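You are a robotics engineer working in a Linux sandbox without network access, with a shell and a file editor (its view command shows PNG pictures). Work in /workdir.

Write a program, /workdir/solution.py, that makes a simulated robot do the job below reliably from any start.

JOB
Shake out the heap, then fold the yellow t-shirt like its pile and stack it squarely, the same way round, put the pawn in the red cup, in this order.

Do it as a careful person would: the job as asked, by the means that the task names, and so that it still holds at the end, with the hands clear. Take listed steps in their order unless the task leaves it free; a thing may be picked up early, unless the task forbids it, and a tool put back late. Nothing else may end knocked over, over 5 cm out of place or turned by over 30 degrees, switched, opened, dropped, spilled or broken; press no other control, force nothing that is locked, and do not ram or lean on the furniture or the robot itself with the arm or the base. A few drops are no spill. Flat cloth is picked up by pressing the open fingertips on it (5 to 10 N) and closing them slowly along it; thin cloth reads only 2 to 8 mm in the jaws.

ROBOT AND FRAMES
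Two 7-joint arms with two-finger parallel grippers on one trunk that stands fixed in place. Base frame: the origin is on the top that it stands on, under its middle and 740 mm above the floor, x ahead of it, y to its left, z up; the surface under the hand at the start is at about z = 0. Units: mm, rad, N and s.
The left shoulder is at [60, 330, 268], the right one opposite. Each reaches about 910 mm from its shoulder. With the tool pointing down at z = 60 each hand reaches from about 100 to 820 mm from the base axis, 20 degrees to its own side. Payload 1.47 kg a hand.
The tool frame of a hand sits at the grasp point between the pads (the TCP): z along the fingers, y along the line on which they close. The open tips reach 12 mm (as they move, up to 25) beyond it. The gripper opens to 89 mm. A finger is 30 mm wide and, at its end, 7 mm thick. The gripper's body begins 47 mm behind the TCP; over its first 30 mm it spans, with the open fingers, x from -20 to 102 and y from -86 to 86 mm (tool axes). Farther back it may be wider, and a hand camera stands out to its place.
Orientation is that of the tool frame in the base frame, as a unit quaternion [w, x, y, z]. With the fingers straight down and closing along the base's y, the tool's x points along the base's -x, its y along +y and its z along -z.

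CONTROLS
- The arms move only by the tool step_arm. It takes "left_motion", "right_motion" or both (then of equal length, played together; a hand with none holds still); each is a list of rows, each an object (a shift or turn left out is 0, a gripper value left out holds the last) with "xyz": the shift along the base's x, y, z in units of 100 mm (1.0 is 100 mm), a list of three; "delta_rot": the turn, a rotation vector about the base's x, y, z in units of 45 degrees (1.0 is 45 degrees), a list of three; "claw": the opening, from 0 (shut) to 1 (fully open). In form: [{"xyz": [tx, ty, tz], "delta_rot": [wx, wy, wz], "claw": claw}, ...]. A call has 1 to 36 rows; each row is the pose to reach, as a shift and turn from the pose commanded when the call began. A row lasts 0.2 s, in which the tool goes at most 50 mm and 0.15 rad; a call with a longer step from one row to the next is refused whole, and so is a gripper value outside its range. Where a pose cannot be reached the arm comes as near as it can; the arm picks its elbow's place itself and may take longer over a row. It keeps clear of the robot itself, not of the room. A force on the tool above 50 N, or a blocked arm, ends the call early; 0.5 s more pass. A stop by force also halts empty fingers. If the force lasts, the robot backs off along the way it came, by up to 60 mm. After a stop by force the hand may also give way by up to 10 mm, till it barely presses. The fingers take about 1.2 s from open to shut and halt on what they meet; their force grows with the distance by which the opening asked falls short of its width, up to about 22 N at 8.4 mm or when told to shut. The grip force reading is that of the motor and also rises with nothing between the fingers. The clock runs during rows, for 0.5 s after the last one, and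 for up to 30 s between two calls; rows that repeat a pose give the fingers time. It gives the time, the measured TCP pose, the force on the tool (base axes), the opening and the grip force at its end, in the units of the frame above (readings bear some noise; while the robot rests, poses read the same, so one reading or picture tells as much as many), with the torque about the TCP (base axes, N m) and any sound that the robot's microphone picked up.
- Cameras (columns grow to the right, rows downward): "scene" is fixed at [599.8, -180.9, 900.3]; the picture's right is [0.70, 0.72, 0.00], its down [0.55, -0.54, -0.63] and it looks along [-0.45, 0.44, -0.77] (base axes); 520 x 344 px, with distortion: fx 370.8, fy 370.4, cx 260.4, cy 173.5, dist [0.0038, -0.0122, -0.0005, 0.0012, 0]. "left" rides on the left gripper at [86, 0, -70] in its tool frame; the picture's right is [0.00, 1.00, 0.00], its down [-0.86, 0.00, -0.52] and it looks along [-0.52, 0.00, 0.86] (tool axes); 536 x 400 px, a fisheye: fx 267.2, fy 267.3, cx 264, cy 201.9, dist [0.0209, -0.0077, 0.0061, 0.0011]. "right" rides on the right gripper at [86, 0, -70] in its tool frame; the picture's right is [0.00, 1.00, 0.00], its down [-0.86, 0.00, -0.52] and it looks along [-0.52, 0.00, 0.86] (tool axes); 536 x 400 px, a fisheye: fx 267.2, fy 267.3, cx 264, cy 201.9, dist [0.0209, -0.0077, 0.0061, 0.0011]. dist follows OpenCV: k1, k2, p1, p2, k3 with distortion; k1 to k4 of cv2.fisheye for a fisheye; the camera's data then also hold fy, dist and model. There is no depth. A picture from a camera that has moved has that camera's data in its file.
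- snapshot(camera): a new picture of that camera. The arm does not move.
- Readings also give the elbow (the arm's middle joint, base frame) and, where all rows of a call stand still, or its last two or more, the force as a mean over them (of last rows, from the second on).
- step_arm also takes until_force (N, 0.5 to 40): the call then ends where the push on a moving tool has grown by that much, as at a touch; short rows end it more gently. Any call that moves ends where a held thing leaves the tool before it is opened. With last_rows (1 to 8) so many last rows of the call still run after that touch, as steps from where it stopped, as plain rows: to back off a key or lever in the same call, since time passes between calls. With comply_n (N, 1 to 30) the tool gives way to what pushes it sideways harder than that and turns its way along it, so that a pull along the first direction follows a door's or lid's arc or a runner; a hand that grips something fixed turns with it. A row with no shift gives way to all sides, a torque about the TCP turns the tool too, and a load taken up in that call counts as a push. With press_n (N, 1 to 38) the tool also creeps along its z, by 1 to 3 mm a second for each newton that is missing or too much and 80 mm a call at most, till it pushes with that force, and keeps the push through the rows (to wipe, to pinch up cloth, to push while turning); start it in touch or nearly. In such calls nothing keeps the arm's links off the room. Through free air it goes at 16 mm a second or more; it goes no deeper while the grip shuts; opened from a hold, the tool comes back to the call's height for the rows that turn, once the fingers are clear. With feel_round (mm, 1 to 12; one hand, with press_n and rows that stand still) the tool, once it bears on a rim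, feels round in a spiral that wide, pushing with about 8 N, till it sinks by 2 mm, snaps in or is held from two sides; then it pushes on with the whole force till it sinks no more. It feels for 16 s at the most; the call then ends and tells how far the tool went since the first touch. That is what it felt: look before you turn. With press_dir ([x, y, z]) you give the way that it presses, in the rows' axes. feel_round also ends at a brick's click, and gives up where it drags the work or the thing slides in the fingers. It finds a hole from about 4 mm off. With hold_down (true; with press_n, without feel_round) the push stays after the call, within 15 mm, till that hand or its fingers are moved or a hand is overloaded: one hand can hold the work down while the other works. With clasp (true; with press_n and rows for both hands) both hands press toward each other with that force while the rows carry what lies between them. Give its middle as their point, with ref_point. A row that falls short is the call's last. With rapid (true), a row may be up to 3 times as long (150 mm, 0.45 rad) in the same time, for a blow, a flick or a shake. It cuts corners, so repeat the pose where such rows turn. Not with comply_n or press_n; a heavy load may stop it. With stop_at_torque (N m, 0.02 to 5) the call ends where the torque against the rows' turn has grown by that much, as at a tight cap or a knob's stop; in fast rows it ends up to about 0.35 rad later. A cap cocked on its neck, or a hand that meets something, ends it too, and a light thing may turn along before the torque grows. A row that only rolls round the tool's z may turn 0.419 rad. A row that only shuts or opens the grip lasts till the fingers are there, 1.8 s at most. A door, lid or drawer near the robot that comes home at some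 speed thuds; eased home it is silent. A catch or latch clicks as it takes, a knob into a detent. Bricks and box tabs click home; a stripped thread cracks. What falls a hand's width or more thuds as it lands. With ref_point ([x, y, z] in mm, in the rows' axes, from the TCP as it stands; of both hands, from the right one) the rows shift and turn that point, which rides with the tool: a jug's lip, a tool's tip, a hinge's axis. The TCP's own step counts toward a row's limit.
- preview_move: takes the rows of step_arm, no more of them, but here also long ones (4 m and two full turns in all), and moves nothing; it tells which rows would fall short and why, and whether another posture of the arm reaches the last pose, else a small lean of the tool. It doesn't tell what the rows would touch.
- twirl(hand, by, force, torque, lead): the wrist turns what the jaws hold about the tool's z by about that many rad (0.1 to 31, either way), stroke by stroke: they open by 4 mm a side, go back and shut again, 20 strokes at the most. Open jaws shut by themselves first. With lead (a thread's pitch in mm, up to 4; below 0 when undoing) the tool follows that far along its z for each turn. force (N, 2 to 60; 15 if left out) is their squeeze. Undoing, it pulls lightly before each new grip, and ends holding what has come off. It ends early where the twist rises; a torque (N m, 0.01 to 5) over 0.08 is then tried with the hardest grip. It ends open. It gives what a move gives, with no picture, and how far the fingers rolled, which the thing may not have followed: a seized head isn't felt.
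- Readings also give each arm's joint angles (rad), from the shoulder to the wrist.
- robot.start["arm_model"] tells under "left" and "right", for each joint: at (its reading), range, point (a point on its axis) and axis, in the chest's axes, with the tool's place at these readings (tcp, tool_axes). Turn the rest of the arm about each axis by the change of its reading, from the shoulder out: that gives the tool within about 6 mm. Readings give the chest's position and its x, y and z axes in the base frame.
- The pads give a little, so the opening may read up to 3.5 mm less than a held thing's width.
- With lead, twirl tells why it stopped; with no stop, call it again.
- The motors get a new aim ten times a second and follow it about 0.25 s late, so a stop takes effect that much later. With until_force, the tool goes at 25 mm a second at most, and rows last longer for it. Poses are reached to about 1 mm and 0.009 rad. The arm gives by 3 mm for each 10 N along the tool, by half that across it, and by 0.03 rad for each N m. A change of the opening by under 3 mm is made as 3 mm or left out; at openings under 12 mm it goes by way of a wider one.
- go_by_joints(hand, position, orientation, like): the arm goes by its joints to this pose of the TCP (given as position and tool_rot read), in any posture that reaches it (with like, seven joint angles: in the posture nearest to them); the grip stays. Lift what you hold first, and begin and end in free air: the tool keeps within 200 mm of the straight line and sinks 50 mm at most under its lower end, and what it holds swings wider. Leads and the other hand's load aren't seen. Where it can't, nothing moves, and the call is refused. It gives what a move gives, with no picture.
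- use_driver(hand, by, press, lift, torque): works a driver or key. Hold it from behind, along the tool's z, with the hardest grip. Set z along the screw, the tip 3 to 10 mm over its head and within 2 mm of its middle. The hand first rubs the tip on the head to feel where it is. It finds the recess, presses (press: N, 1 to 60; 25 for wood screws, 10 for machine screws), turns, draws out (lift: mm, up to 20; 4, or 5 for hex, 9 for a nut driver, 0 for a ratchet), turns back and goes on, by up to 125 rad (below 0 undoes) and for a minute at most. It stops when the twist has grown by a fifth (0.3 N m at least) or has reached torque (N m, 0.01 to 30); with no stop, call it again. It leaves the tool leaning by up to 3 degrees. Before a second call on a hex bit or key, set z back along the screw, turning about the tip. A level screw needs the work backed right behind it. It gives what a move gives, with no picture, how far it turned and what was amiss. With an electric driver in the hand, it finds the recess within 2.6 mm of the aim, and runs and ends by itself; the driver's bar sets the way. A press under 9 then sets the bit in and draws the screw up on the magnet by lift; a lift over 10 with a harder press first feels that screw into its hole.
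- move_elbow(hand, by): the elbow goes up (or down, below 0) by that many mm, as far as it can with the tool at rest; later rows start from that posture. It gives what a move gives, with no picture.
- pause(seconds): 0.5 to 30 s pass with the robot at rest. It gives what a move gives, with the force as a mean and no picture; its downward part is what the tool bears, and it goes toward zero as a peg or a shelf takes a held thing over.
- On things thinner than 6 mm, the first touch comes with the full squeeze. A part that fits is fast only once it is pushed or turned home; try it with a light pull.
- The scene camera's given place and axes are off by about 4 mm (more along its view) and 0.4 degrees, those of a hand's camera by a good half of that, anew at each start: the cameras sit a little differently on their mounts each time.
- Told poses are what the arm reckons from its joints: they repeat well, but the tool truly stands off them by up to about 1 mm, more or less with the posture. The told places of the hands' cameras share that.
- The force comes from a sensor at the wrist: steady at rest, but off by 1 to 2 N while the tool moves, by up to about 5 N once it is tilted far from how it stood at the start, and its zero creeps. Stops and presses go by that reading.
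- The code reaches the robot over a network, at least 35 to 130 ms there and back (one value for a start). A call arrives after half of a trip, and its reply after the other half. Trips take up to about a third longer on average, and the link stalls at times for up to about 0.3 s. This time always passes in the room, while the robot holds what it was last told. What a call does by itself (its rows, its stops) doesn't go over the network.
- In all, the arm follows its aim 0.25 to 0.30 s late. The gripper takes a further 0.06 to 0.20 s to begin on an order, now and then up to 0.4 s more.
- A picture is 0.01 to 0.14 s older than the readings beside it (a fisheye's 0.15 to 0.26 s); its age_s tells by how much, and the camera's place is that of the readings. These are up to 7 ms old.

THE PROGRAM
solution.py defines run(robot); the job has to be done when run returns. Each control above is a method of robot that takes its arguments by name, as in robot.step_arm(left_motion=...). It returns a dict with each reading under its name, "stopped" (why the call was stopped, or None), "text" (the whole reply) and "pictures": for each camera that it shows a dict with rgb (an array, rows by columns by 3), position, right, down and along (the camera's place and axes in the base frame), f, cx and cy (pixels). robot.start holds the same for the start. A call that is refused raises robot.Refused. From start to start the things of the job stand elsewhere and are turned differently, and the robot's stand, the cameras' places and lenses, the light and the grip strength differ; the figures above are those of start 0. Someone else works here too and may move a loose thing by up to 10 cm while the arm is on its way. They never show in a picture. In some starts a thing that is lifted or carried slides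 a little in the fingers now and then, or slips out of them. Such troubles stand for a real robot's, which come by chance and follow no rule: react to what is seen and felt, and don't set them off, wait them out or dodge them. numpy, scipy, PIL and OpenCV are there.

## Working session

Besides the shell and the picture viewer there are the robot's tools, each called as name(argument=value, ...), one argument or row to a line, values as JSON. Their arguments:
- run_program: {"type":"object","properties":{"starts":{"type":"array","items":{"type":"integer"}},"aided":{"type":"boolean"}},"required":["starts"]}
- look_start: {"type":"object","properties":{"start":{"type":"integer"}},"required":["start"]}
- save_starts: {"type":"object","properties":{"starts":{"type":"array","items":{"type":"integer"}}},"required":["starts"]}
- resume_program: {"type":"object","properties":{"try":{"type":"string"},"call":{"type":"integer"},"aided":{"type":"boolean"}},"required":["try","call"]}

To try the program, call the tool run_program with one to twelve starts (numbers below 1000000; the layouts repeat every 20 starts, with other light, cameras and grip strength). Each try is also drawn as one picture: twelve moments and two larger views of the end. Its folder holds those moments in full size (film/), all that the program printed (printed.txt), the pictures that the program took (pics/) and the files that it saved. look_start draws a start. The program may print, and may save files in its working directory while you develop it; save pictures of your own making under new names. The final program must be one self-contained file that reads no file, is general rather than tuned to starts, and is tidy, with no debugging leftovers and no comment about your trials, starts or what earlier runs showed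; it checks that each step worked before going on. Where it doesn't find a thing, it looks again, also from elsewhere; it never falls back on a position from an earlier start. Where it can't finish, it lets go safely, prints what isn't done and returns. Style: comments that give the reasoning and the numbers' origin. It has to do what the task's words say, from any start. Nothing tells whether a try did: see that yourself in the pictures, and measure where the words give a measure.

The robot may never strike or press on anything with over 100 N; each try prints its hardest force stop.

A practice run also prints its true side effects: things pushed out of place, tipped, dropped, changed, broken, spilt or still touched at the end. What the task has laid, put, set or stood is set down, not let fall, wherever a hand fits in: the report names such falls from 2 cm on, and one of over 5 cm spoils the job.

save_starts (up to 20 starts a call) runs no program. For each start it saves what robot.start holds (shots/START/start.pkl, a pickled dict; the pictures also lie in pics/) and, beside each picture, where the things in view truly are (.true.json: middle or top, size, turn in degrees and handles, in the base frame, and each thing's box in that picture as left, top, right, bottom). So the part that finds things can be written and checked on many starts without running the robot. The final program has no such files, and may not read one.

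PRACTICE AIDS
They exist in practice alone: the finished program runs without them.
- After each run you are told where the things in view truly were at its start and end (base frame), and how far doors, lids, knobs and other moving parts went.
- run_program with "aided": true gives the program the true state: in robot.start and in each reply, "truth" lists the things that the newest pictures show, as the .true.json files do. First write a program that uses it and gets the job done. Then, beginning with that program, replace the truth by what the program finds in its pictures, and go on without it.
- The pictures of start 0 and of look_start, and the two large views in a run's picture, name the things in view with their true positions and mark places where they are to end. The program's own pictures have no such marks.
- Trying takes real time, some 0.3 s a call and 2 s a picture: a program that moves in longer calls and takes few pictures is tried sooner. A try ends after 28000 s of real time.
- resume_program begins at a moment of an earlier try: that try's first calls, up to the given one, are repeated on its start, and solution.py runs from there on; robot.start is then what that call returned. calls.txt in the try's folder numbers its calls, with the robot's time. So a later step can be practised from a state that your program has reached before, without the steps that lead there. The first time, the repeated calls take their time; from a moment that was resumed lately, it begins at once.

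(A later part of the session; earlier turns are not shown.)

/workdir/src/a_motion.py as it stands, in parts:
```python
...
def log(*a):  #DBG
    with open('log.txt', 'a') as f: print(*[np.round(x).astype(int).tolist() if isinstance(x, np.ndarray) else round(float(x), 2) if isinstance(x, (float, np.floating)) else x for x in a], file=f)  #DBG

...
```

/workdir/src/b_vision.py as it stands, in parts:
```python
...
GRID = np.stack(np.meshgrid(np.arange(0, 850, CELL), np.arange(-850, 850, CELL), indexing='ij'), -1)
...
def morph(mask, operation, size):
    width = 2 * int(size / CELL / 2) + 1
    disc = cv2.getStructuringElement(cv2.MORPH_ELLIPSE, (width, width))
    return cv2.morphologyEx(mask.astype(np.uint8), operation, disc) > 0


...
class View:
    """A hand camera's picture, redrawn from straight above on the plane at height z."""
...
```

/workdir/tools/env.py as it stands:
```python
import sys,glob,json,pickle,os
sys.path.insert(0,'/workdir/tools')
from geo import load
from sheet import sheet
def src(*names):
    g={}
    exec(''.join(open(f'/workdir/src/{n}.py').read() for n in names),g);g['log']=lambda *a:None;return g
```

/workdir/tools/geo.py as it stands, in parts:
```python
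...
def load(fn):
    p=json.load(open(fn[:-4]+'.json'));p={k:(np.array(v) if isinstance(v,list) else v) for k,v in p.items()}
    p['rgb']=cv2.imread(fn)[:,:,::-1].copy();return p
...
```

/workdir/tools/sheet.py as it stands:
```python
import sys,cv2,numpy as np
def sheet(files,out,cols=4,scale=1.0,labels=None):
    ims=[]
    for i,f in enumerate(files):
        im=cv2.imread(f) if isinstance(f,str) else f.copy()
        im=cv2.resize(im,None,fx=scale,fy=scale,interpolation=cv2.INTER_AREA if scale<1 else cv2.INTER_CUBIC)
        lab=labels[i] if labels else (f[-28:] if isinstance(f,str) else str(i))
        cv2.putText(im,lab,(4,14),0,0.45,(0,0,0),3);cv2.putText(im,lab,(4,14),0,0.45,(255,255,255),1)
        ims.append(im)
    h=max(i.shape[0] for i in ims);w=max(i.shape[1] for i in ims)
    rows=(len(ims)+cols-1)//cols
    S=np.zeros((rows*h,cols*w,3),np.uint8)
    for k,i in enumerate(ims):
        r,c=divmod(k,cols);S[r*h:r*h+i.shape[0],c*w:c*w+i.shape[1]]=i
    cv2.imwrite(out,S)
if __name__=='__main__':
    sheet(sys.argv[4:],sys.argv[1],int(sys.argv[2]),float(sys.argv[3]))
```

run_program(
  starts=[260,261,263,264,266,269,270,273,276,280,283,289],
)

```text
start 260: the program ran to its end; ended at 79 s after 41 calls; force stops 0; side effects: none; picture: runs/039_start260/film.png
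truly, at the start (base frame, mm): yellow t-shirt middle [369.0, 13.0, 35.0], its own corners (two of the hem, then the upper outer ends) [[468.0, 31.0, 2.0], [381.0, 50.0, 2.0], [291.0, 76.0, 6.0], [407.0, -79.0, 1.0]], the middle of its top edge [273.0, -24.0, 8.0], 22% lying open; pawn middle [217.0, 608.0, 23.0], turned -74.0 degrees; red cup middle [342.0, 625.0, 29.0], turned -106.0 degrees; folded yellow t-shirt middle [399.0, 292.0, 30.0], turned -66.0 degrees; folded yellow t-shirt middle [396.0, 287.0, 10.0], turned -69.0 degrees
truly, at the end (base frame, mm): yellow t-shirt middle [369.0, 13.0, 35.0], its own corners (two of the hem, then the upper outer ends) [[468.0, 31.0, 2.0], [381.0, 50.0, 2.0], [291.0, 76.0, 6.0], [407.0, -79.0, 1.0]], the middle of its top edge [273.0, -24.0, 8.0], 22% lying open; pawn middle [341.0, 630.0, 27.0], turned -180.0 degrees; red cup middle [342.0, 625.0, 29.0], turned -106.0 degrees; folded green shorts middle [296.0, -337.0, 23.0], turned -89.0 degrees; reel holder middle [310.0, -500.0, 22.0], turned 0.0 degrees; black cord reel middle [402.0, -580.0, 21.0], turned -90.0 degrees; folded green shorts middle [283.0, -347.0, 7.0], turned -91.0 degrees; folded yellow t-shirt middle [399.0, 292.0, 30.0], turned -66.0 degrees; red cord reel middle [341.0, -580.0, 21.0], turned -90.0 degrees; folded yellow t-shirt middle [396.0, 287.0, 10.0], turned -69.0 degrees; orange cord reel middle [279.0, -580.0, 21.0], turned -90.0 degrees; green shorts middle [574.0, -591.0, 22.0], its own corners (two of the hem, then the upper outer ends) [[551.0, -647.0, 2.0], [557.0, -539.0, 1.0], [580.0, -544.0, 15.0], [602.0, -552.0, 1.0]], the middle of its top edge [559.0, -505.0, 24.0], 28% lying open; white cord reel middle [217.0, -580.0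, 21.0], turned -90.0 degrees
None
None

start 261: the program ran to its end; ended at 56 s after 29 calls; force stops 0; side effects: none; picture: runs/039_start261/film.png
truly, at the start (base frame, mm): yellow t-shirt middle [319.0, -237.0, 35.0], its own corners (two of the hem, then the upper outer ends) [[418.0, -219.0, 2.0], [331.0, -200.0, 2.0], [241.0, -174.0, 6.0], [357.0, -329.0, 1.0]], the middle of its top edge [223.0, -274.0, 8.0], 22% lying open; pawn middle [277.0, 366.0, 23.0], turned -62.0 degrees; red cup middle [367.0, 284.0, 29.0], turned -105.0 degrees; folded yellow t-shirt middle [211.0, 98.0, 30.0], turned -102.0 degrees; folded yellow t-shirt middle [202.0, 92.0, 10.0], turned -104.0 degrees
truly, at the end (base frame, mm): yellow t-shirt middle [319.0, -237.0, 35.0], its own corners (two of the hem, then the upper outer ends) [[418.0, -219.0, 2.0], [331.0, -200.0, 2.0], [241.0, -174.0, 6.0], [357.0, -329.0, 1.0]], the middle of its top edge [223.0, -274.0, 8.0], 22% lying open; pawn middle [367.0, 285.0, 27.0], turned -61.0 degrees; red cup middle [367.0, 284.0, 29.0], turned -105.0 degrees; folded yellow t-shirt middle [211.0, 98.0, 30.0], turned -102.0 degrees; folded yellow t-shirt middle [202.0, 92.0, 10.0], turned -104.0 degrees
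None
None

start 263: the program ran to its end; ended at 48 s after 27 calls; force stops 0; side effects: none; picture: runs/039_start263/film.png
truly, at the start (base frame, mm): yellow t-shirt middle [369.0, -187.0, 35.0], its own corners (two of the hem, then the upper outer ends) [[468.0, -169.0, 2.0], [381.0, -150.0, 2.0], [291.0, -124.0, 6.0], [407.0, -279.0, 1.0]], the middle of its top edge [273.0, -224.0, 8.0], 22% lying open; pawn middle [210.0, 421.0, 23.0], turned -114.0 degrees; red cup middle [336.0, 450.0, 29.0], turned -84.0 degrees; folded yellow t-shirt middle [402.0, 108.0, 30.0], turned -81.0 degrees; folded yellow t-shirt middle [397.0, 104.0, 10.0], turned -84.0 degrees
truly, at the end (base frame, mm): yellow t-shirt middle [369.0, -187.0, 35.0], its own corners (two of the hem, then the upper outer ends) [[468.0, -169.0, 2.0], [381.0, -150.0, 2.0], [291.0, -124.0, 6.0], [407.0, -279.0, 1.0]], the middle of its top edge [273.0, -224.0, 8.0], 22% lying open; pawn middle [333.0, 456.0, 27.0], turned -143.0 degrees; red cup middle [336.0, 450.0, 29.0], turned -84.0 degrees; folded green shorts middle [296.0, -537.0, 23.0], turned -89.0 degrees; folded green shorts middle [283.0, -547.0, 7.0], turned -91.0 degrees; folded yellow t-shirt middle [402.0, 108.0, 30.0], turned -81.0 degrees; folded yellow t-shirt middle [397.0, 104.0, 10.0], turned -84.0 degrees
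None
None

start 264: the program ran to its end; ended at 54 s after 28 calls; force stops 0; side effects: none; picture: runs/039_start264/film.png
truly, at the start (base frame, mm): yellow t-shirt middle [371.0, -193.0, 35.0], its own corners (two of the hem, then the upper outer ends) [[272.0, -211.0, 2.0], [359.0, -230.0, 2.0], [449.0, -256.0, 6.0], [333.0, -101.0, 1.0]], the middle of its top edge [467.0, -156.0, 8.0], 23% lying open; pawn middle [201.0, 392.0, 23.0], turned -56.0 degrees; red cup middle [322.0, 367.0, 29.0], turned -107.0 degrees; folded yellow t-shirt middle [428.0, 140.0, 30.0], turned -105.0 degrees; folded yellow t-shirt middle [418.0, 134.0, 10.0], turned -108.0 degrees
truly, at the end (base frame, mm): yellow t-shirt middle [371.0, -193.0, 35.0], its own corners (two of the hem, then the upper outer ends) [[272.0, -211.0, 2.0], [359.0, -230.0, 2.0], [449.0, -256.0, 6.0], [333.0, -101.0, 1.0]], the middle of its top edge [467.0, -156.0, 8.0], 23% lying open; pawn middle [320.0, 367.0, 27.0], turned -114.0 degrees; red cup middle [322.0, 367.0, 29.0], turned -107.0 degrees; folded yellow t-shirt middle [428.0, 140.0, 30.0], turned -105.0 degrees; folded yellow t-shirt middle [418.0, 134.0, 10.0], turned -108.0 degrees
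None
None

start 266: the program ran to its end; ended at 53 s after 29 calls; force stops 0; side effects: none; picture: runs/039_start266/film.png
truly, at the start (base frame, mm): yellow t-shirt middle [371.0, 7.0, 35.0], its own corners (two of the hem, then the upper outer ends) [[272.0, -11.0, 2.0], [359.0, -30.0, 2.0], [449.0, -56.0, 6.0], [333.0, 99.0, 1.0]], the middle of its top edge [467.0, 44.0, 8.0], 23% lying open; pawn middle [183.0, 604.0, 23.0], turned -109.0 degrees; red cup middle [457.0, 555.0, 29.0], turned -122.0 degrees; folded yellow t-shirt middle [391.0, 278.0, 30.0], turned -68.0 degrees; folded yellow t-shirt middle [387.0, 273.0, 10.0], turned -71.0 degrees
truly, at the end (base frame, mm): yellow t-shirt middle [371.0, 7.0, 35.0], its own corners (two of the hem, then the upper outer ends) [[272.0, -11.0, 2.0], [359.0, -30.0, 2.0], [449.0, -56.0, 6.0], [333.0, 99.0, 1.0]], the middle of its top edge [467.0, 44.0, 8.0], 23% lying open; pawn middle [455.0, 556.0, 27.0], turned -124.0 degrees; red cup middle [457.0, 555.0, 29.0], turned -122.0 degrees; folded yellow t-shirt middle [391.0, 278.0, 30.0], turned -68.0 degrees; folded green shorts middle [296.0, -337.0, 23.0], turned -89.0 degrees; folded yellow t-shirt middle [387.0, 273.0, 10.0], turned -71.0 degrees; reel holder middle [310.0, -500.0, 22.0], turned 0.0 degrees; black cord reel middle [402.0, -580.0, 21.0], turned -90.0 degrees; folded green shorts middle [283.0, -347.0, 7.0], turned -91.0 degrees; red cord reel middle [341.0, -580.0, 21.0], turned -90.0 degrees; orange cord reel middle [279.0, -580.0, 21.0], turned -90.0 degrees; green shorts middle [574.0, -591.0, 22.0], its own corners (two of the hem, then the upper outer ends) [[551.0, -647.0, 2.0], [557.0, -539.0, 1.0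], [580.0, -544.0, 15.0], [602.0, -552.0, 1.0]], the middle of its top edge [559.0, -505.0, 24.0], 28% lying open; white cord reel middle [217.0, -580.0, 21.0], turned -90.0 degrees
None
None

start 269: the program ran to its end; ended at 250 s after 217 calls; force stops 0; side effects: none; picture: runs/039_start269/film.png
truly, at the start (base frame, mm): yellow t-shirt middle [371.0, -193.0, 35.0], its own corners (two of the hem, then the upper outer ends) [[272.0, -211.0, 2.0], [359.0, -230.0, 2.0], [449.0, -256.0, 6.0], [333.0, -101.0, 1.0]], the middle of its top edge [467.0, -156.0, 8.0], 23% lying open; pawn middle [186.0, 430.0, 23.0], turned -53.0 degrees; red cup middle [319.0, 421.0, 29.0], turned -99.0 degrees; folded yellow t-shirt middle [308.0, 105.0, 30.0], turned -103.0 degrees; folded yellow t-shirt middle [298.0, 99.0, 10.0], turned -106.0 degrees
truly, at the end (base frame, mm): yellow t-shirt middle [371.0, -193.0, 35.0], its own corners (two of the hem, then the upper outer ends) [[272.0, -211.0, 2.0], [359.0, -230.0, 2.0], [449.0, -256.0, 6.0], [333.0, -101.0, 1.0]], the middle of its top edge [467.0, -156.0, 8.0], 23% lying open; pawn middle [186.0, 430.0, 23.0], turned -53.0 degrees; red cup middle [319.0, 421.0, 29.0], turned -99.0 degrees; folded yellow t-shirt middle [308.0, 105.0, 30.0], turned -103.0 degrees; folded yellow t-shirt middle [298.0, 99.0, 10.0], turned -106.0 degrees
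None
the pawn is out of reach

start 270: the program ran to its end; ended at 55 s after 30 calls; force stops 0; side effects: none; picture: runs/039_start270/film.png
truly, at the start (base frame, mm): yellow t-shirt middle [319.0, -237.0, 35.0], its own corners (two of the hem, then the upper outer ends) [[418.0, -219.0, 2.0], [331.0, -200.0, 2.0], [241.0, -174.0, 6.0], [357.0, -329.0, 1.0]], the middle of its top edge [223.0, -274.0, 8.0], 22% lying open; pawn middle [170.0, 366.0, 23.0], turned -97.0 degrees; red cup middle [354.0, 343.0, 29.0], turned -96.0 degrees; folded yellow t-shirt middle [350.0, 10.0, 30.0], turned -99.0 degrees; folded yellow t-shirt middle [342.0, 4.0, 10.0], turned -101.0 degrees
truly, at the end (base frame, mm): yellow t-shirt middle [319.0, -237.0, 35.0], its own corners (two of the hem, then the upper outer ends) [[418.0, -219.0, 2.0], [331.0, -200.0, 2.0], [241.0, -174.0, 6.0], [357.0, -329.0, 1.0]], the middle of its top edge [223.0, -274.0, 8.0], 22% lying open; pawn middle [351.0, 348.0, 27.0], turned -142.0 degrees; red cup middle [354.0, 344.0, 29.0], turned -96.0 degrees; folded yellow t-shirt middle [350.0, 10.0, 30.0], turned -99.0 degrees; folded yellow t-shirt middle [342.0, 4.0, 10.0], turned -101.0 degrees
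None
None

start 273: the program ran to its end; ended at 86 s after 42 calls; force stops 0; side effects: none; picture: runs/039_start273/film.png
truly, at the start (base frame, mm): yellow t-shirt middle [319.0, -237.0, 35.0], its own corners (two of the hem, then the upper outer ends) [[418.0, -219.0, 2.0], [331.0, -200.0, 2.0], [241.0, -174.0, 6.0], [357.0, -329.0, 1.0]], the middle of its top edge [223.0, -274.0, 8.0], 22% lying open; pawn middle [186.0, 369.0, 23.0], turned -70.0 degrees; red cup middle [410.0, 235.0, 29.0], turned -85.0 degrees; folded yellow t-shirt middle [319.0, -10.0, 30.0], turned -64.0 degrees; folded yellow t-shirt middle [316.0, -17.0, 10.0], turned -67.0 degrees
truly, at the end (base frame, mm): yellow t-shirt middle [319.0, -237.0, 35.0], its own corners (two of the hem, then the upper outer ends) [[418.0, -219.0, 2.0], [331.0, -200.0, 2.0], [241.0, -174.0, 6.0], [357.0, -329.0, 1.0]], the middle of its top edge [223.0, -274.0, 8.0], 22% lying open; pawn middle [408.0, 229.0, 16.0], turned -149.0 degrees; red cup middle [409.0, 236.0, 29.0], turned -85.0 degrees; folded yellow t-shirt middle [319.0, -10.0, 30.0], turned -64.0 degrees; folded yellow t-shirt middle [316.0, -17.0, 10.0], turned -67.0 degrees
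None
None

start 276: the program ran to its end; ended at 52 s after 29 calls; force stops 0; side effects: none; picture: runs/039_start276/film.png
truly, at the start (base frame, mm): yellow t-shirt middle [371.0, 7.0, 35.0], its own corners (two of the hem, then the upper outer ends) [[272.0, -11.0, 2.0], [359.0, -30.0, 2.0], [449.0, -56.0, 6.0], [333.0, 99.0, 1.0]], the middle of its top edge [467.0, 44.0, 8.0], 23% lying open; pawn middle [173.0, 604.0, 23.0], turned -95.0 degrees; red cup middle [342.0, 578.0, 29.0], turned -69.0 degrees; folded yellow t-shirt middle [396.0, 312.0, 30.0], turned -97.0 degrees; folded yellow t-shirt middle [389.0, 305.0, 10.0], turned -100.0 degrees
truly, at the end (base frame, mm): yellow t-shirt middle [371.0, 7.0, 35.0], its own corners (two of the hem, then the upper outer ends) [[272.0, -11.0, 2.0], [359.0, -30.0, 2.0], [449.0, -56.0, 6.0], [333.0, 99.0, 1.0]], the middle of its top edge [467.0, 44.0, 8.0], 23% lying open; pawn middle [340.0, 577.0, 27.0], turned -94.0 degrees; red cup middle [342.0, 578.0, 29.0], turned -69.0 degrees; folded yellow t-shirt middle [396.0, 312.0, 30.0], turned -97.0 degrees; folded yellow t-shirt middle [389.0, 305.0, 10.0], turned -100.0 degrees; folded green shorts middle [296.0, -337.0, 23.0], turned -89.0 degrees; reel holder middle [310.0, -500.0, 22.0], turned 0.0 degrees; folded green shorts middle [283.0, -347.0, 7.0], turned -91.0 degrees; black cord reel middle [402.0, -580.0, 21.0], turned -90.0 degrees; red cord reel middle [341.0, -580.0, 21.0], turned -90.0 degrees; orange cord reel middle [279.0, -580.0, 21.0], turned -90.0 degrees; green shorts middle [574.0, -591.0, 22.0], its own corners (two of the hem, then the upper outer ends) [[551.0, -647.0, 2.0], [557.0, -539.0, 1.0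], [580.0, -544.0, 15.0], [602.0, -552.0, 1.0]], the middle of its top edge [559.0, -505.0, 24.0], 28% lying open; white cord reel middle [217.0, -580.0, 21.0], turned -90.0 degrees
None
None

start 280: the program ran to its end; ended at 53 s after 29 calls; force stops 0; side effects: none; picture: runs/039_start280/film.png
truly, at the start (base frame, mm): yellow t-shirt middle [369.0, 13.0, 35.0], its own corners (two of the hem, then the upper outer ends) [[468.0, 31.0, 2.0], [381.0, 50.0, 2.0], [291.0, 76.0, 6.0], [407.0, -79.0, 1.0]], the middle of its top edge [273.0, -24.0, 8.0], 22% lying open; pawn middle [217.0, 608.0, 23.0], turned -74.0 degrees; red cup middle [342.0, 625.0, 29.0], turned -106.0 degrees; folded yellow t-shirt middle [399.0, 292.0, 30.0], turned -66.0 degrees; folded yellow t-shirt middle [396.0, 287.0, 10.0], turned -69.0 degrees
truly, at the end (base frame, mm): yellow t-shirt middle [369.0, 13.0, 35.0], its own corners (two of the hem, then the upper outer ends) [[468.0, 31.0, 2.0], [381.0, 50.0, 2.0], [291.0, 76.0, 6.0], [407.0, -79.0, 1.0]], the middle of its top edge [273.0, -24.0, 8.0], 22% lying open; pawn middle [347.0, 629.0, 27.0], turned -90.0 degrees; red cup middle [342.0, 625.0, 29.0], turned -106.0 degrees; folded green shorts middle [296.0, -337.0, 23.0], turned -89.0 degrees; reel holder middle [310.0, -500.0, 22.0], turned 0.0 degrees; folded green shorts middle [283.0, -347.0, 7.0], turned -91.0 degrees; black cord reel middle [402.0, -580.0, 21.0], turned -90.0 degrees; folded yellow t-shirt middle [399.0, 292.0, 30.0], turned -66.0 degrees; red cord reel middle [341.0, -580.0, 21.0], turned -90.0 degrees; folded yellow t-shirt middle [396.0, 287.0, 10.0], turned -69.0 degrees; orange cord reel middle [279.0,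 -580.0, 21.0], turned -90.0 degrees; green shorts middle [575.0, -591.0, 22.0], its own corners (two of the hem, then the upper outer ends) [[552.0, -647.0, 2.0], [557.0, -538.0, 1.0], [580.0, -544.0, 15.0], [602.0, -552.0, 1.0]], the middle of its top edge [560.0, -505.0, 24.0], 28% lying open; white cord reel middle [218.0, -580.0, 21.0], turned -90.0 degrees
None
None

start 283: the program ran to its end; ended at 47 s after 27 calls; force stops 0; side effects: none; picture: runs/039_start283/film.png
truly, at the start (base frame, mm): yellow t-shirt middle [369.0, -187.0, 35.0], its own corners (two of the hem, then the upper outer ends) [[468.0, -169.0, 2.0], [381.0, -150.0, 2.0], [291.0, -124.0, 6.0], [407.0, -279.0, 1.0]], the middle of its top edge [273.0, -224.0, 8.0], 22% lying open; pawn middle [210.0, 421.0, 23.0], turned -114.0 degrees; red cup middle [336.0, 450.0, 29.0], turned -84.0 degrees; folded yellow t-shirt middle [402.0, 108.0, 30.0], turned -81.0 degrees; folded yellow t-shirt middle [397.0, 104.0, 10.0], turned -84.0 degrees
truly, at the end (base frame, mm): yellow t-shirt middle [369.0, -187.0, 35.0], its own corners (two of the hem, then the upper outer ends) [[468.0, -169.0, 2.0], [381.0, -150.0, 2.0], [291.0, -124.0, 6.0], [407.0, -279.0, 1.0]], the middle of its top edge [273.0, -224.0, 8.0], 22% lying open; pawn middle [332.0, 458.0, 27.0], turned -142.0 degrees; red cup middle [336.0, 450.0, 29.0], turned -84.0 degrees; folded green shorts middle [296.0, -537.0, 23.0], turned -89.0 degrees; folded green shorts middle [283.0, -547.0, 7.0], turned -91.0 degrees; folded yellow t-shirt middle [402.0, 108.0, 30.0], turned -81.0 degrees; folded yellow t-shirt middle [397.0, 104.0, 10.0], turned -84.0 degrees
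None
None

start 289: the program ran to its end; ended at 57 s after 28 calls; force stops 0; side effects: none; picture: runs/039_start289/film.png
truly, at the start (base frame, mm): yellow t-shirt middle [371.0, -193.0, 35.0], its own corners (two of the hem, then the upper outer ends) [[272.0, -211.0, 2.0], [359.0, -230.0, 2.0], [449.0, -256.0, 6.0], [333.0, -101.0, 1.0]], the middle of its top edge [467.0, -156.0, 8.0], 23% lying open; pawn middle [186.0, 430.0, 23.0], turned -53.0 degrees; red cup middle [319.0, 421.0, 29.0], turned -99.0 degrees; folded yellow t-shirt middle [308.0, 105.0, 30.0], turned -103.0 degrees; folded yellow t-shirt middle [298.0, 99.0, 10.0], turned -106.0 degrees
truly, at the end (base frame, mm): yellow t-shirt middle [371.0, -193.0, 35.0], its own corners (two of the hem, then the upper outer ends) [[272.0, -211.0, 2.0], [359.0, -230.0, 2.0], [449.0, -256.0, 6.0], [333.0, -101.0, 1.0]], the middle of its top edge [467.0, -156.0, 8.0], 23% lying open; pawn middle [323.0, 439.0, 27.0], turned -113.0 degrees; red cup middle [319.0, 421.0, 29.0], turned -99.0 degrees; folded yellow t-shirt middle [308.0, 105.0, 30.0], turned -103.0 degrees; folded yellow t-shirt middle [298.0, 99.0, 10.0], turned -106.0 degrees
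None
None
```

```bash
cd /workdir; cut -c1-230 runs/039_start269/log.txt | sed -n 10,62p; echo; cut -c1-230 runs/039_start289/log.txt | sed -n 10,45p; grep -h SETBACK runs/039_start2{60,73}/log.txt; for d in runs/039_*; do echo $d $(grep -c "preview" $d/log.txt); done
```

```text
[8] t=15.3 r=19 swing R[430, -400, 301, 0, 0, 0] F[0, 0, 0] o=88.8 q=[-0.2, -0.3, -0.0, 2.1, 0.0, 1.4, -0.2]  
[9] t=17.1 r=22 swing L[272, 321, 337, -20, 13, -5] F[0, 0, 0] o=88.8 q=[-0.5, -1.2, 0.2, 2.5, 0.3, 1.6, -0.7]  
[10] snap left things 
things (array([185.27, 432.08]), None) [317, 422]
plan 62.07 right [185, 432, 20, -60, -15, 26] [317, 422, 20, -75, -8, 29]
plan 63.45 right [185, 432, 19, -60, -12, 21] [317, 422, 19, -90, 0, 24]
plan 130.95 right [185, 432, 18, -60, -9, 16] [317, 422, 18, -90, 0, 18]
[11] t=19.8 r=26 swing L[571, 335, 470, 0, 30, 0] F[0, 0, 0] o=88.8 q=[-0.0, -0.3, 0.0, 1.8, 0.0, 1.1, -0.0]  
[12] t=22.6 r=28 swing R[331, 129, 201, 60, 0, 0] F[0, 0, 0] o=88.8 q=[0.8, 0.2, 0.2, 1.8, -0.1, 1.2, 0.0]  
[13] preview right hand would fall short: row 4, 5 (row 4: the arm would meet the robot's body; short by 9.0 mm and 0.0 rad; no clear posture r
[14] preview right hand would fall short: row 4, 5 (row 4: the arm would meet the robot's body; short by 20.0 mm and 0.0 rad; no clear posture 
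[15] preview right hand would fall short: row 3, 4, 5 (row 3: the arm would meet the robot's body; short by 5.0 mm and 0.0 rad; no clear postur
[16] preview right hand would fall short: row 2, 3, 4, 5 (row 2: the arm would meet the other arm; short by 39.0 mm and 0.175 rad; no clear pos
[17] preview right hand would fall short: row 2, 3, 4, 5 (row 2: the arm would meet the other arm; short by 47.0 mm and 0.192 rad; another post
[18] preview right hand would fall short: row 2, 3, 4, 5 (row 2: the arm would meet the other arm; short by 54.0 mm and 0.227 rad; another post
[19] t=25.8 r=38 swing R[430, -399, 300, 0, 0, 0] F[0, 0, 0] o=88.8 q=[-0.2, -0.3, -0.0, 2.1, -0.0, 1.4, -0.2]  
[20] t=27.4 r=39 swing L[400, 325, 200, 0, 0, 0] F[0, 0, 0] o=88.8 q=[-0.0, -0.4, 0.0, 2.5, 0.0, 1.1, 0.0]  
[21] preview left hand would fall short: row 4, 5 (row 4: the arm would meet the robot's body; short by 36.0 mm and 0.0 rad; no clear posture r
[22] t=29.2 r=42 swing L[570, 335, 470, 0, 30, 0] F[0, 0, 0] o=88.8 q=[-0.0, -0.3, 0.0, 1.8, 0.0, 1.1, -0.0]  
[23] t=32.1 r=44 swing R[331, 129, 200, 60, 0, 0] F[0, 0, 0] o=88.8 q=[1.0, 0.2, 0.0, 1.8, 0.0, 1.1, -0.0]  
[24] preview right hand would fall short: row 2, 3, 4, 5 (row 2: the arm would meet the other arm; short by 126.0 mm and 1.833 rad; no clear po
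[25] preview right hand would fall short: row 2, 3, 4, 5 (row 2: the arm would meet the other arm; short by 125.0 mm and 1.798 rad; no clear po
[26] preview right hand would fall short: row 2, 3, 4, 5 (row 2: the arm would meet the other arm; short by 135.0 mm and 1.99 rad; no clear pos
SETBACK the pawn is out of reach
[27] t=35.2 r=54 put_down L[570, 335, 470, 0, 30, 0] F[0, 0, 0] o=39.6 q=[-0.0, -0.3, 0.0, 1.8, 0.0, 1.1, -0.0] R[330, 130, 200, 60, 0, 0] F[0, 0, 0] o=40.5 q=[1.0, 0.2, 0.0, 1.8, -0.0, 1.1, -0.0]  
[28] t=36.9 r=55 rise L[570, 335, 470, 0, 30, 0] F[0, 0, 0] o=88.8 q=[-0.0, -0.3, 0.0, 1.8, 0.0, 1.1, -0.0] R[330, 130, 200, 60, 0, 0] F[0, 0, 0] o=88.8 q=[1.0, 0.2, 0.0, 1.8, -0.0, 1.1, -0.0]  
[29] t=39.0 r=57 swing R[429, -401, 300, 0, 0, 0] F[0, 0, 0] o=88.8 q=[-0.2, -0.3, -0.0, 2.1, -0.0, 1.4, -0.2]  
[30] t=40.9 r=59 swing L[273, 321, 337, -20, 13, -5] F[0, 0, 0] o=88.8 q=[-0.5, -1.2, 0.2, 2.5, 0.3, 1.6, -0.7]  
[31] snap left things 
things (array([185.16256158, 431.8817734 ]), None) [317, 422]
plan 61.87 right [185, 432, 20, -60, -15, 26] [317, 422, 20, -75, -8, 29]
plan 63.25 right [185, 432, 19, -60, -12, 21] [317, 422, 19, -90, 0, 24]
plan 130.12 right [185, 432, 18, -60, -9, 16] [317, 422, 18, -90, 0, 18]
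[32] t=43.7 r=63 swing L[570, 335, 470, 0, 30, 0] F[0, 0, 0] o=88.8 q=[-0.0, -0.3, 0.0, 1.8, 0.0, 1.1, -0.0]  
[33] t=46.4 r=65 swing R[331, 129, 200, 60, 0, 0] F[0, 0, 0] o=88.8 q=[0.8, 0.2, 0.2, 1.8, -0.0, 1.1, 0.0]  
[34] preview right hand would fall short: row 4, 5 (row 4: the arm would meet the robot's body; short by 9.0 mm and 0.0 rad; no clear posture r
[35] preview right hand would fall short: row 4, 5 (row 4: the arm would meet the robot's body; short by 20.0 mm and 0.0 rad; no clear posture 
[36] preview right hand would fall short: row 3, 4, 5 (row 3: the arm would meet the robot's body; short by 5.0 mm and 0.0 rad; no clear postur
[37] preview right hand would fall short: row 2, 3, 4, 5 (row 2: the arm would meet the other arm; short by 39.0 mm and 0.175 rad; no clear pos
[38] preview right hand would fall short: row 2, 3, 4, 5 (row 2: the arm would meet the other arm; short by 47.0 mm and 0.192 rad; another post
[39] preview right hand would fall short: row 2, 3, 4, 5 (row 2: the arm would meet the other arm; short by 54.0 mm and 0.227 rad; another post
[40] t=49.0 r=74 swing R[430, -401, 300, 0, 0, 0] F[0, 0, 0] o=88.8 q=[-0.2, -0.3, -0.0, 2.1, 0.0, 1.4, -0.2]  
[41] t=50.7 r=76 swing L[400, 325, 200, 0, 0, 0] F[0, 0, 0] o=88.8 q=[-0.0, -0.4, 0.0, 2.5, 0.0, 1.1, 0.0]  
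[42] preview left hand would fall short: row 4, 5 (row 4: the arm would meet the robot's body; short by 41.0 mm and 0.0 rad; no clear posture r
[43] t=52.4 r=78 swing L[570, 335, 471, 0, 30, 0] F[0, 0, 0] o=88.8 q=[-0.0, -0.3, 0.0, 1.8, 0.0, 1.1, -0.0]  
[44] t=54.4 r=80 swing R[330, 130, 200, 60, 0, 0] F[0, 0, 0] o=88.8 q=[0.8, 0.2, 0.2, 1.8, -0.1, 1.2, 0.0]  
[45] preview right hand would fall short: row 2, 3, 4, 5 (row 2: the arm would meet the other arm; short by 125.0 mm and 1.815 rad; no clear po
[46] preview right hand would fall short: row 2, 3, 4, 5 (row 2: the arm would meet the other arm; short by 124.0 mm and 1.78 rad; no clear pos
[47] preview right hand would fall short: row 2, 3, 4, 5 (row 2: the arm would meet the other arm; short by 133.0 mm and 1.937 rad; no clear po
SETBACK the pawn is out of reach
[48] t=57.5 r=89 put_down L[570, 335, 470, 0, 30, 0] F[0, 0, 0] o=40.5 q=[-0.0, -0.3, 0.0, 1.8, 0.0, 1.1, -0.0] R[330, 130, 200, 60, 0, 0] F[0, 0, 0] o=39.6 q=[0.8, 0.2, 0.2, 1.8, -0.1, 1.1, 0.0]  
[49] t=59.1 r=91 rise L[570, 335, 470, 0, 30, 0] F[0, 0, 0] o=88.8 q=[-0.0, -0.3, 0.0, 1.8, 0.0, 1.1, -0.0] R[330, 130, 200, 60, 0, 0] F[0, 0, 0] o=88.8 q=[0.8, 0.2, 0.2, 1.8, -0.1, 1.1, 0.0]  
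[50] t=61.9 r=93 swing R[431, -399, 300, 0, 0, 0] F[0, 0, 0] o=88.8 q=[-0.2, -0.3, -0.0, 2.1, -0.0, 1.4, -0.2]  

wall 730.0 lane -180.0 1.5
[9] t=19.2 r=21 swing R[430, -400, 300, 0, 0, 0] F[0, 0, 0] o=88.8 q=[-0.2, -0.3, -0.0, 2.1, -0.0, 1.4, -0.2]  
[10] t=21.1 r=23 swing L[273, 321, 338, -20, 14, -5] F[0, 0, 0] o=88.8 q=[-0.5, -1.2, 0.2, 2.5, 0.3, 1.6, -0.7]  
[11] snap left things 
things (array([193.19125683, 429.40983607]), None) [325, 420]
plan 31.78 right [193, 429, 20, 135, -21, 21] [325, 420, 20, 75, 8, 29]
plan 33.24 right [193, 429, 19, 135, -17, 17] [325, 420, 19, 75, 6, 23]
plan 38.12 right [193, 429, 20, -45, -21, 21] [325, 420, 20, -75, -8, 29]
[12] t=23.9 r=27 swing L[570, 335, 470, 0, 30, 0] F[0, 0, -1] o=88.8 q=[-0.0, -0.3, -0.0, 1.8, 0.0, 1.1, -0.0]  
[13] t=26.6 r=29 swing R[331, 129, 201, 60, 0, 0] F[0, 0, 0] o=88.8 q=[0.9, 0.2, 0.2, 1.8, -0.0, 1.1, 0.0]  
[14] preview every row is in reach
[15] t=30.4 r=33 take_pawn R[211, 412, 63, 135, -21, 21] F[0, 0, 0] o=63.9 q=[1.0, 1.1, 0.4, 1.0, 0.2, 0.9, -1.3]  
[16] t=33.8 r=35 take_pawn R[192, 430, 20, 135, -21, 21] F[0, 0, 0] o=63.9 q=[1.1, 1.2, 0.4, 0.9, 0.1, 0.8, -1.2]  
[17] t=35.4 r=36 take_pawn R[194, 429, 20, 135, -21, 21] F[0, 0, 0] o=23.7 q=[1.1, 1.2, 0.4, 0.9, 0.1, 0.9, -1.2]  
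[18] t=39.5 r=40 take_pawn R[330, 131, 200, 98, -11, 10] F[0, 0, 0] o=23.7 q=[0.7, 0.2, 0.3, 1.9, 0.2, 1.1, -0.9]  
[19] t=41.4 r=42 peer_at_cup R[304, 343, 116, 75, 8, 29] F[0, 0, 0] o=23.7 q=[1.1, 0.6, 0.1, 1.7, -0.0, 0.3, -0.1]  
[20] snap right peer_at_cup 
peer [325, 420] [318, 423] []
[21] t=43.9 r=46 set_pawn R[321, 433, 94, 75, 8, 29] F[0, 0, 0] o=23.7 q=[1.2, 1.0, 0.1, 1.1, -0.0, 0.5, -0.1]  
[22] t=48.1 r=50 set_pawn R[320, 433, 23, 75, 8, 29] F[1, 0, 1] o=23.7 q=[1.2, 1.1, 0.1, 1.1, -0.0, 0.4, -0.1]  STOP stopped in row 16 (right hand): the force on the tool changed by as much as was asked; the commanded pose now 
down 2.99
[23] t=49.7 r=52 set_pawn R[321, 433, 23, 75, 8, 29] F[0, 0, 0] o=33.6 q=[1.2, 1.1, 0.1, 1.1, -0.0, 0.4, -0.1]  
[24] t=51.3 r=53 set_pawn R[321, 432, 110, 75, 8, 29] F[0, 0, 0] o=33.6 q=[1.2, 0.9, 0.1, 1.1, -0.0, 0.6, -0.1]  
[25] t=53.0 r=54 rise R[321, 432, 110, 75, 8, 29] F[0, 0, 0] o=88.8 q=[1.2, 0.9, 0.1, 1.1, -0.0, 0.6, -0.1]  
[26] t=54.8 r=55 peer_at_cup R[296, 346, 116, 75, 7, 29] F[0, 0, 0] o=88.8 q=[1.1, 0.6, 0.1, 1.7, -0.0, 0.3, -0.1]  
[27] snap right peer_at_cup 
peer [318, 423] [318, 423] []
[28] t=57.2 r=58 rise R[297, 346, 200, 75, 7, 29] F[0, 0, 0] o=88.8 q=[1.1, 0.5, 0.1, 1.6, -0.0, 0.5, -0.1]  
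SETBACK the pawn is not where it was seen
SETBACK stopped in row 9 (right hand): the held thing left the tool; the commanded pose is now the measured one
runs/039_start260 2
runs/039_start261 1
runs/039_start263 1
runs/039_start264 1
runs/039_start266 1
runs/039_start269 100
runs/039_start270 2
runs/039_start273 2
runs/039_start276 1
runs/039_start280 1
runs/039_start283 1
runs/039_start289 1
```

```bash
cd /workdir; cat runs/039_start269/log.txt | head -3 | cut -c1-200; python3 - <<'E'
import json,glob
for n in (269,289,263,283,264):
    print(n,json.load(open(glob.glob(f'runs/039_start{n}/pics/000_left.json')[0]))['position'])
E
ls runs/*/v*_things.png | wc -l
cat > tools/t_edge.py <<'E'
import sys,glob,json,cv2,numpy as np;sys.path.insert(0,'/workdir/tools')
from geo import load
from env import src
from multiprocessing import Pool
g=src('a_motion','b_vision');globals().update({k:v for k,v in g.items() if not k.startswith('__')})
def one(f):
    n=int(f.split('start')[1].split('/')[0])%20;wall=720 if n in(0,6,16) else 520 if n in(3,4,9) else 470
    p=load(f)
    if p['position'][1]<200: return
    v=View(p,0);rows=(GRID[:,0,0]>150)&(GRID[:,0,0]<600)
    L=np.log(v.rgb.mean(2))[rows];ok=morph(v.seen,cv2.MORPH_ERODE,8)[rows]
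    step=np.where(ok,np.roll(L,2,1)-np.roll(L,-2,1),np.nan)
    cnt=ok.mean(0);step[:,cnt<0.4]=0
    prof=np.nanmedian(step,0);ys=GRID[0,:,1];prof[ys<400]=0
    i=np.argmax(abs(prof));rest=abs(prof)[(ys<wall-14)].max()
    first=np.flatnonzero(abs(prof)>0.05)
    return f[5:].ljust(34),wall,p['position'][1],ys[i]-wall,prof[i],rest,(ys[first[0]]-wall if len(first) else 999),prof[abs(ys-wall)<12].max(),prof[abs(ys-wall)<12].min()
if __name__=='__main__':
    R=[r for r in Pool(2).map(one,sorted(glob.glob('runs/*/v*_things.png'))) if r]
    seen=set()
    for r in R:
        k=(r[0].split('/')[0],round(r[2],-1))
        if k in seen: continue
        seen.add(k);print(r[0],r[1],'cam %d peak %+d %.2f rest %.3f first %+d max %.2f min %.2f'%r[2:])
E
python3 tools/t_edge.py 2>/dev/null | tail -100
```

```text
[1] t=4.0 r=3 swing R[440, -220, 407, 0, 14, 0] F[0, 0, 0] o=88.8 q=[0.3, -0.4, 0.0, 2.0, -0.1, 1.4, 0.3]  
[2] snap right survey 
[3] t=8.5 r=9 swing L[570, 334, 470, 0, 30, 0] F[0, 0, 0] o=88.8 q=[-0.0, -0.3, 0.0, 1.8, 0.0, 1.1, -0.0]  
269 [328.2, 337.2, 339.9]
289 [400.8, 418.8, 374.7]
263 [343.3, 412.4, 429.9]
283 [307.1, 409.0, 444.9]
264 [305.7, 387.1, 411.4]
210
026_start23/v023_things.png        520 cam 300 peak +326 4.59 rest 0.024 first -6 max 0.36 min -0.08
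026_start24/v119_things.png        520 cam 299 peak +326 4.96 rest 0.014 first -10 max 0.49 min -0.15
026_start25/v152_things.png        470 cam 299 peak +378 5.02 rest 0.013 first -6 max 0.54 min -0.12
026_start32/v154_things.png        470 cam 300 peak +376 4.85 rest 0.017 first -8 max 0.50 min -0.12
026_start34/v135_things.png        470 cam 300 peak +376 4.73 rest 0.016 first -10 max 0.49 min -0.18
026_start35/v138_things.png        470 cam 299 peak +378 4.91 rest 0.006 first -4 max 0.47 min -0.06
026_start39/v324_things.png        470 cam 299 peak +378 4.74 rest 0.011 first -4 max 0.43 min -0.06
026_start48/v153_things.png        470 cam 300 peak +376 5.02 rest 0.013 first -6 max 0.38 min -0.06
026_start49/v147_things.png        520 cam 300 peak +326 4.76 rest 0.012 first -10 max 0.44 min -0.13
026_start50/v154_things.png        470 cam 300 peak +378 4.98 rest 0.020 first -10 max 0.56 min -0.20
026_start58/v132_things.png        470 cam 301 peak +376 4.76 rest 0.026 first -12 max 0.51 min -0.18
028_start11/v130_things.png        470 cam 300 peak +378 4.70 rest 0.012 first -6 max 0.56 min -0.11
028_start12/v170_things.png        470 cam 300 peak +378 5.17 rest 0.010 first -4 max 0.43 min -0.07
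028_start14/v114_things.png        470 cam 300 peak +376 4.89 rest 0.006 first -6 max 0.51 min -0.09
028_start15/v144_things.png        470 cam 300 peak +378 4.99 rest 0.006 first -4 max 0.48 min -0.03
028_start17/v164_things.png        470 cam 299 peak +376 4.92 rest 0.009 first -6 max 0.39 min -0.06
028_start19/v126_things.png        470 cam 300 peak +378 4.78 rest 0.030 first -12 max 0.54 min -0.19
028_start2/v140_things.png         470 cam 300 peak +378 4.91 rest 0.017 first -8 max 0.51 min -0.15
028_start3/v150_things.png         520 cam 301 peak +328 5.03 rest 0.020 first -6 max 0.37 min -0.09
028_start4/v152_things.png         520 cam 300 peak +326 5.03 rest 0.022 first -10 max 0.38 min -0.12
028_start5/v136_things.png         470 cam 300 peak +376 4.79 rest 0.011 first -4 max 0.47 min -0.08
028_start7/v162_things.png         470 cam 300 peak +376 5.04 rest 0.016 first -8 max 0.43 min -0.13
028_start9/v131_things.png         520 cam 300 peak +326 4.93 rest 0.016 first -10 max 0.42 min -0.10
029_start0/v147_things.png         720 cam 300 peak +128 4.90 rest 0.017 first -4 max 0.26 min -0.04
029_start11/v238_things.png        470 cam 301 peak +376 4.71 rest 0.016 first -6 max 0.55 min -0.10
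029_start12/v145_things.png        470 cam 299 peak +378 5.14 rest 0.009 first -4 max 0.43 min -0.07
029_start14/v127_things.png        470 cam 300 peak +378 4.90 rest 0.006 first -6 max 0.51 min -0.09
029_start15/v121_things.png        470 cam 300 peak +378 5.01 rest 0.006 first -4 max 0.49 min -0.05
029_start16/v116_things.png        720 cam 299 peak +128 4.91 rest 0.020 first -10 max 0.30 min -0.08
029_start17/v145_things.png        470 cam 300 peak +378 4.90 rest 0.010 first -6 max 0.38 min -0.06
029_start2/v131_things.png         470 cam 300 peak +378 4.98 rest 0.017 first -8 max 0.51 min -0.15
029_start3/v141_things.png         520 cam 299 peak +326 4.96 rest 0.023 first -6 max 0.39 min -0.09
029_start4/v173_things.png         520 cam 300 peak +328 5.00 rest 0.022 first -12 max 0.38 min -0.12
029_start5/v144_things.png         470 cam 299 peak +376 4.81 rest 0.013 first -4 max 0.46 min -0.08
029_start7/v180_things.png         470 cam 299 peak +376 5.02 rest 0.014 first -8 max 0.46 min -0.14
030_start11/v128_things.png        470 cam 300 peak +378 4.68 rest 0.013 first -6 max 0.58 min -0.11
030_start13/v193_things.png        470 cam 300 peak +376 5.02 rest 0.011 first -4 max 0.57 min -0.12
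030_start14/v127_things.png        470 cam 299 peak +378 4.90 rest 0.006 first -6 max 0.50 min -0.10
030_start15/v122_things.png        470 cam 300 peak +378 5.01 rest 0.005 first -4 max 0.48 min -0.03
030_start16/v213_things.png        720 cam 300 peak +128 4.96 rest 0.021 first -10 max 0.31 min -0.08
030_start17/v143_things.png        470 cam 299 peak +376 4.92 rest 0.010 first -6 max 0.39 min -0.04
030_start17/v160_things.png        470 cam 286 peak +376 4.96 rest 0.011 first -6 max 0.37 min -0.05
030_start18/v125_things.png        470 cam 300 peak +376 4.50 rest 0.025 first -12 max 0.55 min -0.22
030_start2/v125_things.png         470 cam 300 peak +378 4.95 rest 0.018 first -8 max 0.50 min -0.16
030_start23/v143_things.png        520 cam 300 peak +328 4.59 rest 0.025 first -8 max 0.34 min -0.08
030_start4/v238_things.png         520 cam 299 peak +326 4.98 rest 0.019 first -12 max 0.35 min -0.11
030_start6/v135_things.png         720 cam 300 peak +128 4.96 rest 0.008 first -4 max 0.28 min -0.04
030_start9/v278_things.png         520 cam 300 peak +326 4.92 rest 0.015 first -10 max 0.41 min -0.12
031_start60/v200_things.png        720 cam 299 peak +128 4.98 rest 0.020 first -12 max 0.29 min -0.06
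031_start61/v146_things.png        470 cam 299 peak +376 4.84 rest 0.015 first -8 max 0.46 min -0.12
031_start64/v122_things.png        520 cam 299 peak +328 4.86 rest 0.010 first -6 max 0.47 min -0.12
031_start65/v144_things.png        470 cam 299 peak +376 4.78 rest 0.017 first -10 max 0.49 min -0.15
031_start66/v127_things.png        720 cam 300 peak +128 4.82 rest 0.010 first -6 max 0.23 min -0.06
031_start67/v218_things.png        470 cam 299 peak +376 4.85 rest 0.026 first -12 max 0.45 min -0.17
031_start68/v152_things.png        470 cam 300 peak +376 4.76 rest 0.014 first -10 max 0.44 min -0.14
031_start70/v146_things.png        470 cam 299 peak +378 4.87 rest 0.016 first -8 max 0.59 min -0.15
031_start72/v267_things.png        470 cam 299 peak +376 4.74 rest 0.013 first -4 max 0.56 min -0.07
031_start73/v316_things.png        470 cam 300 peak +378 4.77 rest 0.013 first -6 max 0.53 min -0.08
031_start76/v263_things.png        720 cam 300 peak +128 5.00 rest 0.027 first -8 max 0.32 min -0.07
031_start79/v295_things.png        470 cam 300 peak +376 4.69 rest 0.017 first -8 max 0.49 min -0.12
033_start220/v110_things.png       720 cam 299 peak +128 4.78 rest 0.025 first -12 max 0.26 min -0.06
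033_start222/v082_things.png       470 cam 299 peak +376 4.78 rest 0.016 first -8 max 0.49 min -0.10
033_start223/v100_things.png       520 cam 299 peak +326 4.77 rest 0.026 first -10 max 0.38 min -0.10
033_start224/v080_things.png       520 cam 299 peak +328 4.78 rest 0.036 first -14 max 0.47 min -0.18
033_start226/v085_things.png       720 cam 299 peak +128 4.92 rest 0.011 first -6 max 0.29 min -0.08
033_start229/v081_things.png       520 cam 300 peak +328 4.95 rest 0.018 first -6 max 0.42 min -0.11
033_start231/v082_things.png       470 cam 300 peak +376 4.77 rest 0.021 first -8 max 0.57 min -0.17
033_start233/v105_things.png       470 cam 300 peak +376 4.71 rest 0.024 first -12 max 0.44 min -0.17
033_start234/v083_things.png       470 cam 300 peak +376 4.70 rest 0.009 first -6 max 0.52 min -0.12
033_start235/v080_things.png       470 cam 300 peak +378 4.85 rest 0.025 first -12 max 0.60 min -0.21
033_start236/v090_things.png       720 cam 300 peak +128 4.81 rest 0.020 first -12 max 0.29 min -0.10
033_start239/v090_things.png       470 cam 299 peak +378 4.83 rest 0.016 first -8 max 0.64 min -0.21
034_start65/v003_things.png        470 cam 300 peak +376 4.68 rest 0.017 first -10 max 0.50 min -0.14
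035_start240/v013_things.png       720 cam 300 peak +128 4.78 rest 0.015 first -10 max 0.22 min -0.06
035_start240/v015_things.png       720 cam 593 peak +126 4.81 rest 0.026 first -8 max 0.43 min -0.10
035_start242/v133_things.png       470 cam 299 peak +376 4.84 rest 0.011 first -4 max 0.45 min -0.04
035_start243/v119_things.png       520 cam 300 peak +328 4.87 rest 0.020 first -6 max 0.42 min -0.08
035_start245/v155_things.png       470 cam 300 peak +376 4.90 rest 0.011 first -4 max 0.51 min -0.06
035_start246/v135_things.png       720 cam 300 peak +128 4.94 rest 0.009 first -4 max 0.27 min 0.01
035_start248/v154_things.png       470 cam 299 peak +378 4.87 rest 0.013 first -6 max 0.45 min -0.11
035_start251/v134_things.png       470 cam 300 peak +378 4.99 rest 0.012 first -2 max 0.40 min -0.00
035_start253/v156_things.png       470 cam 299 peak +376 4.92 rest 0.015 first -8 max 0.58 min -0.13
035_start254/v136_things.png       470 cam 300 peak +378 4.81 rest 0.013 first -8 max 0.50 min -0.14
035_start256/v135_things.png       720 cam 300 peak +126 4.78 rest 0.023 first -10 max 0.33 min -0.09
035_start257/v154_things.png       470 cam 300 peak +378 4.79 rest 0.011 first -6 max 0.51 min -0.08
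035_start259/v136_things.png       470 cam 300 peak +376 4.64 rest 0.027 first -12 max 0.56 min -0.24
038_start116/v002_things.png       720 cam 300 peak +128 4.96 rest 0.016 first -6 max 0.27 min -0.06
038_start116/v004_things.png       720 cam 549 peak +128 4.96 rest 0.174 first -320 max 0.46 min -0.11
039_start260/v013_things.png       720 cam 299 peak +128 4.85 rest 0.021 first -2 max 0.30 min 0.00
039_start261/v012_things.png       470 cam 300 peak +376 4.72 rest 0.012 first -6 max 0.53 min -0.12
039_start263/v011_things.png       520 cam 300 peak +328 4.89 rest 0.024 first -6 max 0.29 min -0.08
039_start264/v011_things.png       520 cam 300 peak +328 4.86 rest 0.014 first -8 max 0.37 min -0.10
039_start266/v013_things.png       720 cam 299 peak +128 4.83 rest 0.011 first -6 max 0.24 min -0.06
039_start269/v010_things.png       520 cam 300 peak +326 5.08 rest 0.011 first -8 max 0.44 min -0.12
039_start270/v012_things.png       470 cam 299 peak +378 4.92 rest 0.012 first -8 max 0.45 min -0.10
039_start273/v012_things.png       470 cam 300 peak +376 4.79 rest 0.009 first -4 max 0.58 min -0.04
039_start276/v013_things.png       720 cam 299 peak +128 4.70 rest 0.027 first +0 max 0.28 min 0.01
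039_start280/v013_things.png       720 cam 300 peak +128 4.90 rest 0.024 first -14 max 0.25 min -0.08
039_start283/v011_things.png       520 cam 300 peak +328 4.77 rest 0.028 first -10 max 0.48 min -0.13
039_start289/v011_things.png       520 cam 300 peak +326 4.96 rest 0.015 first -10 max 0.43 min -0.14
```

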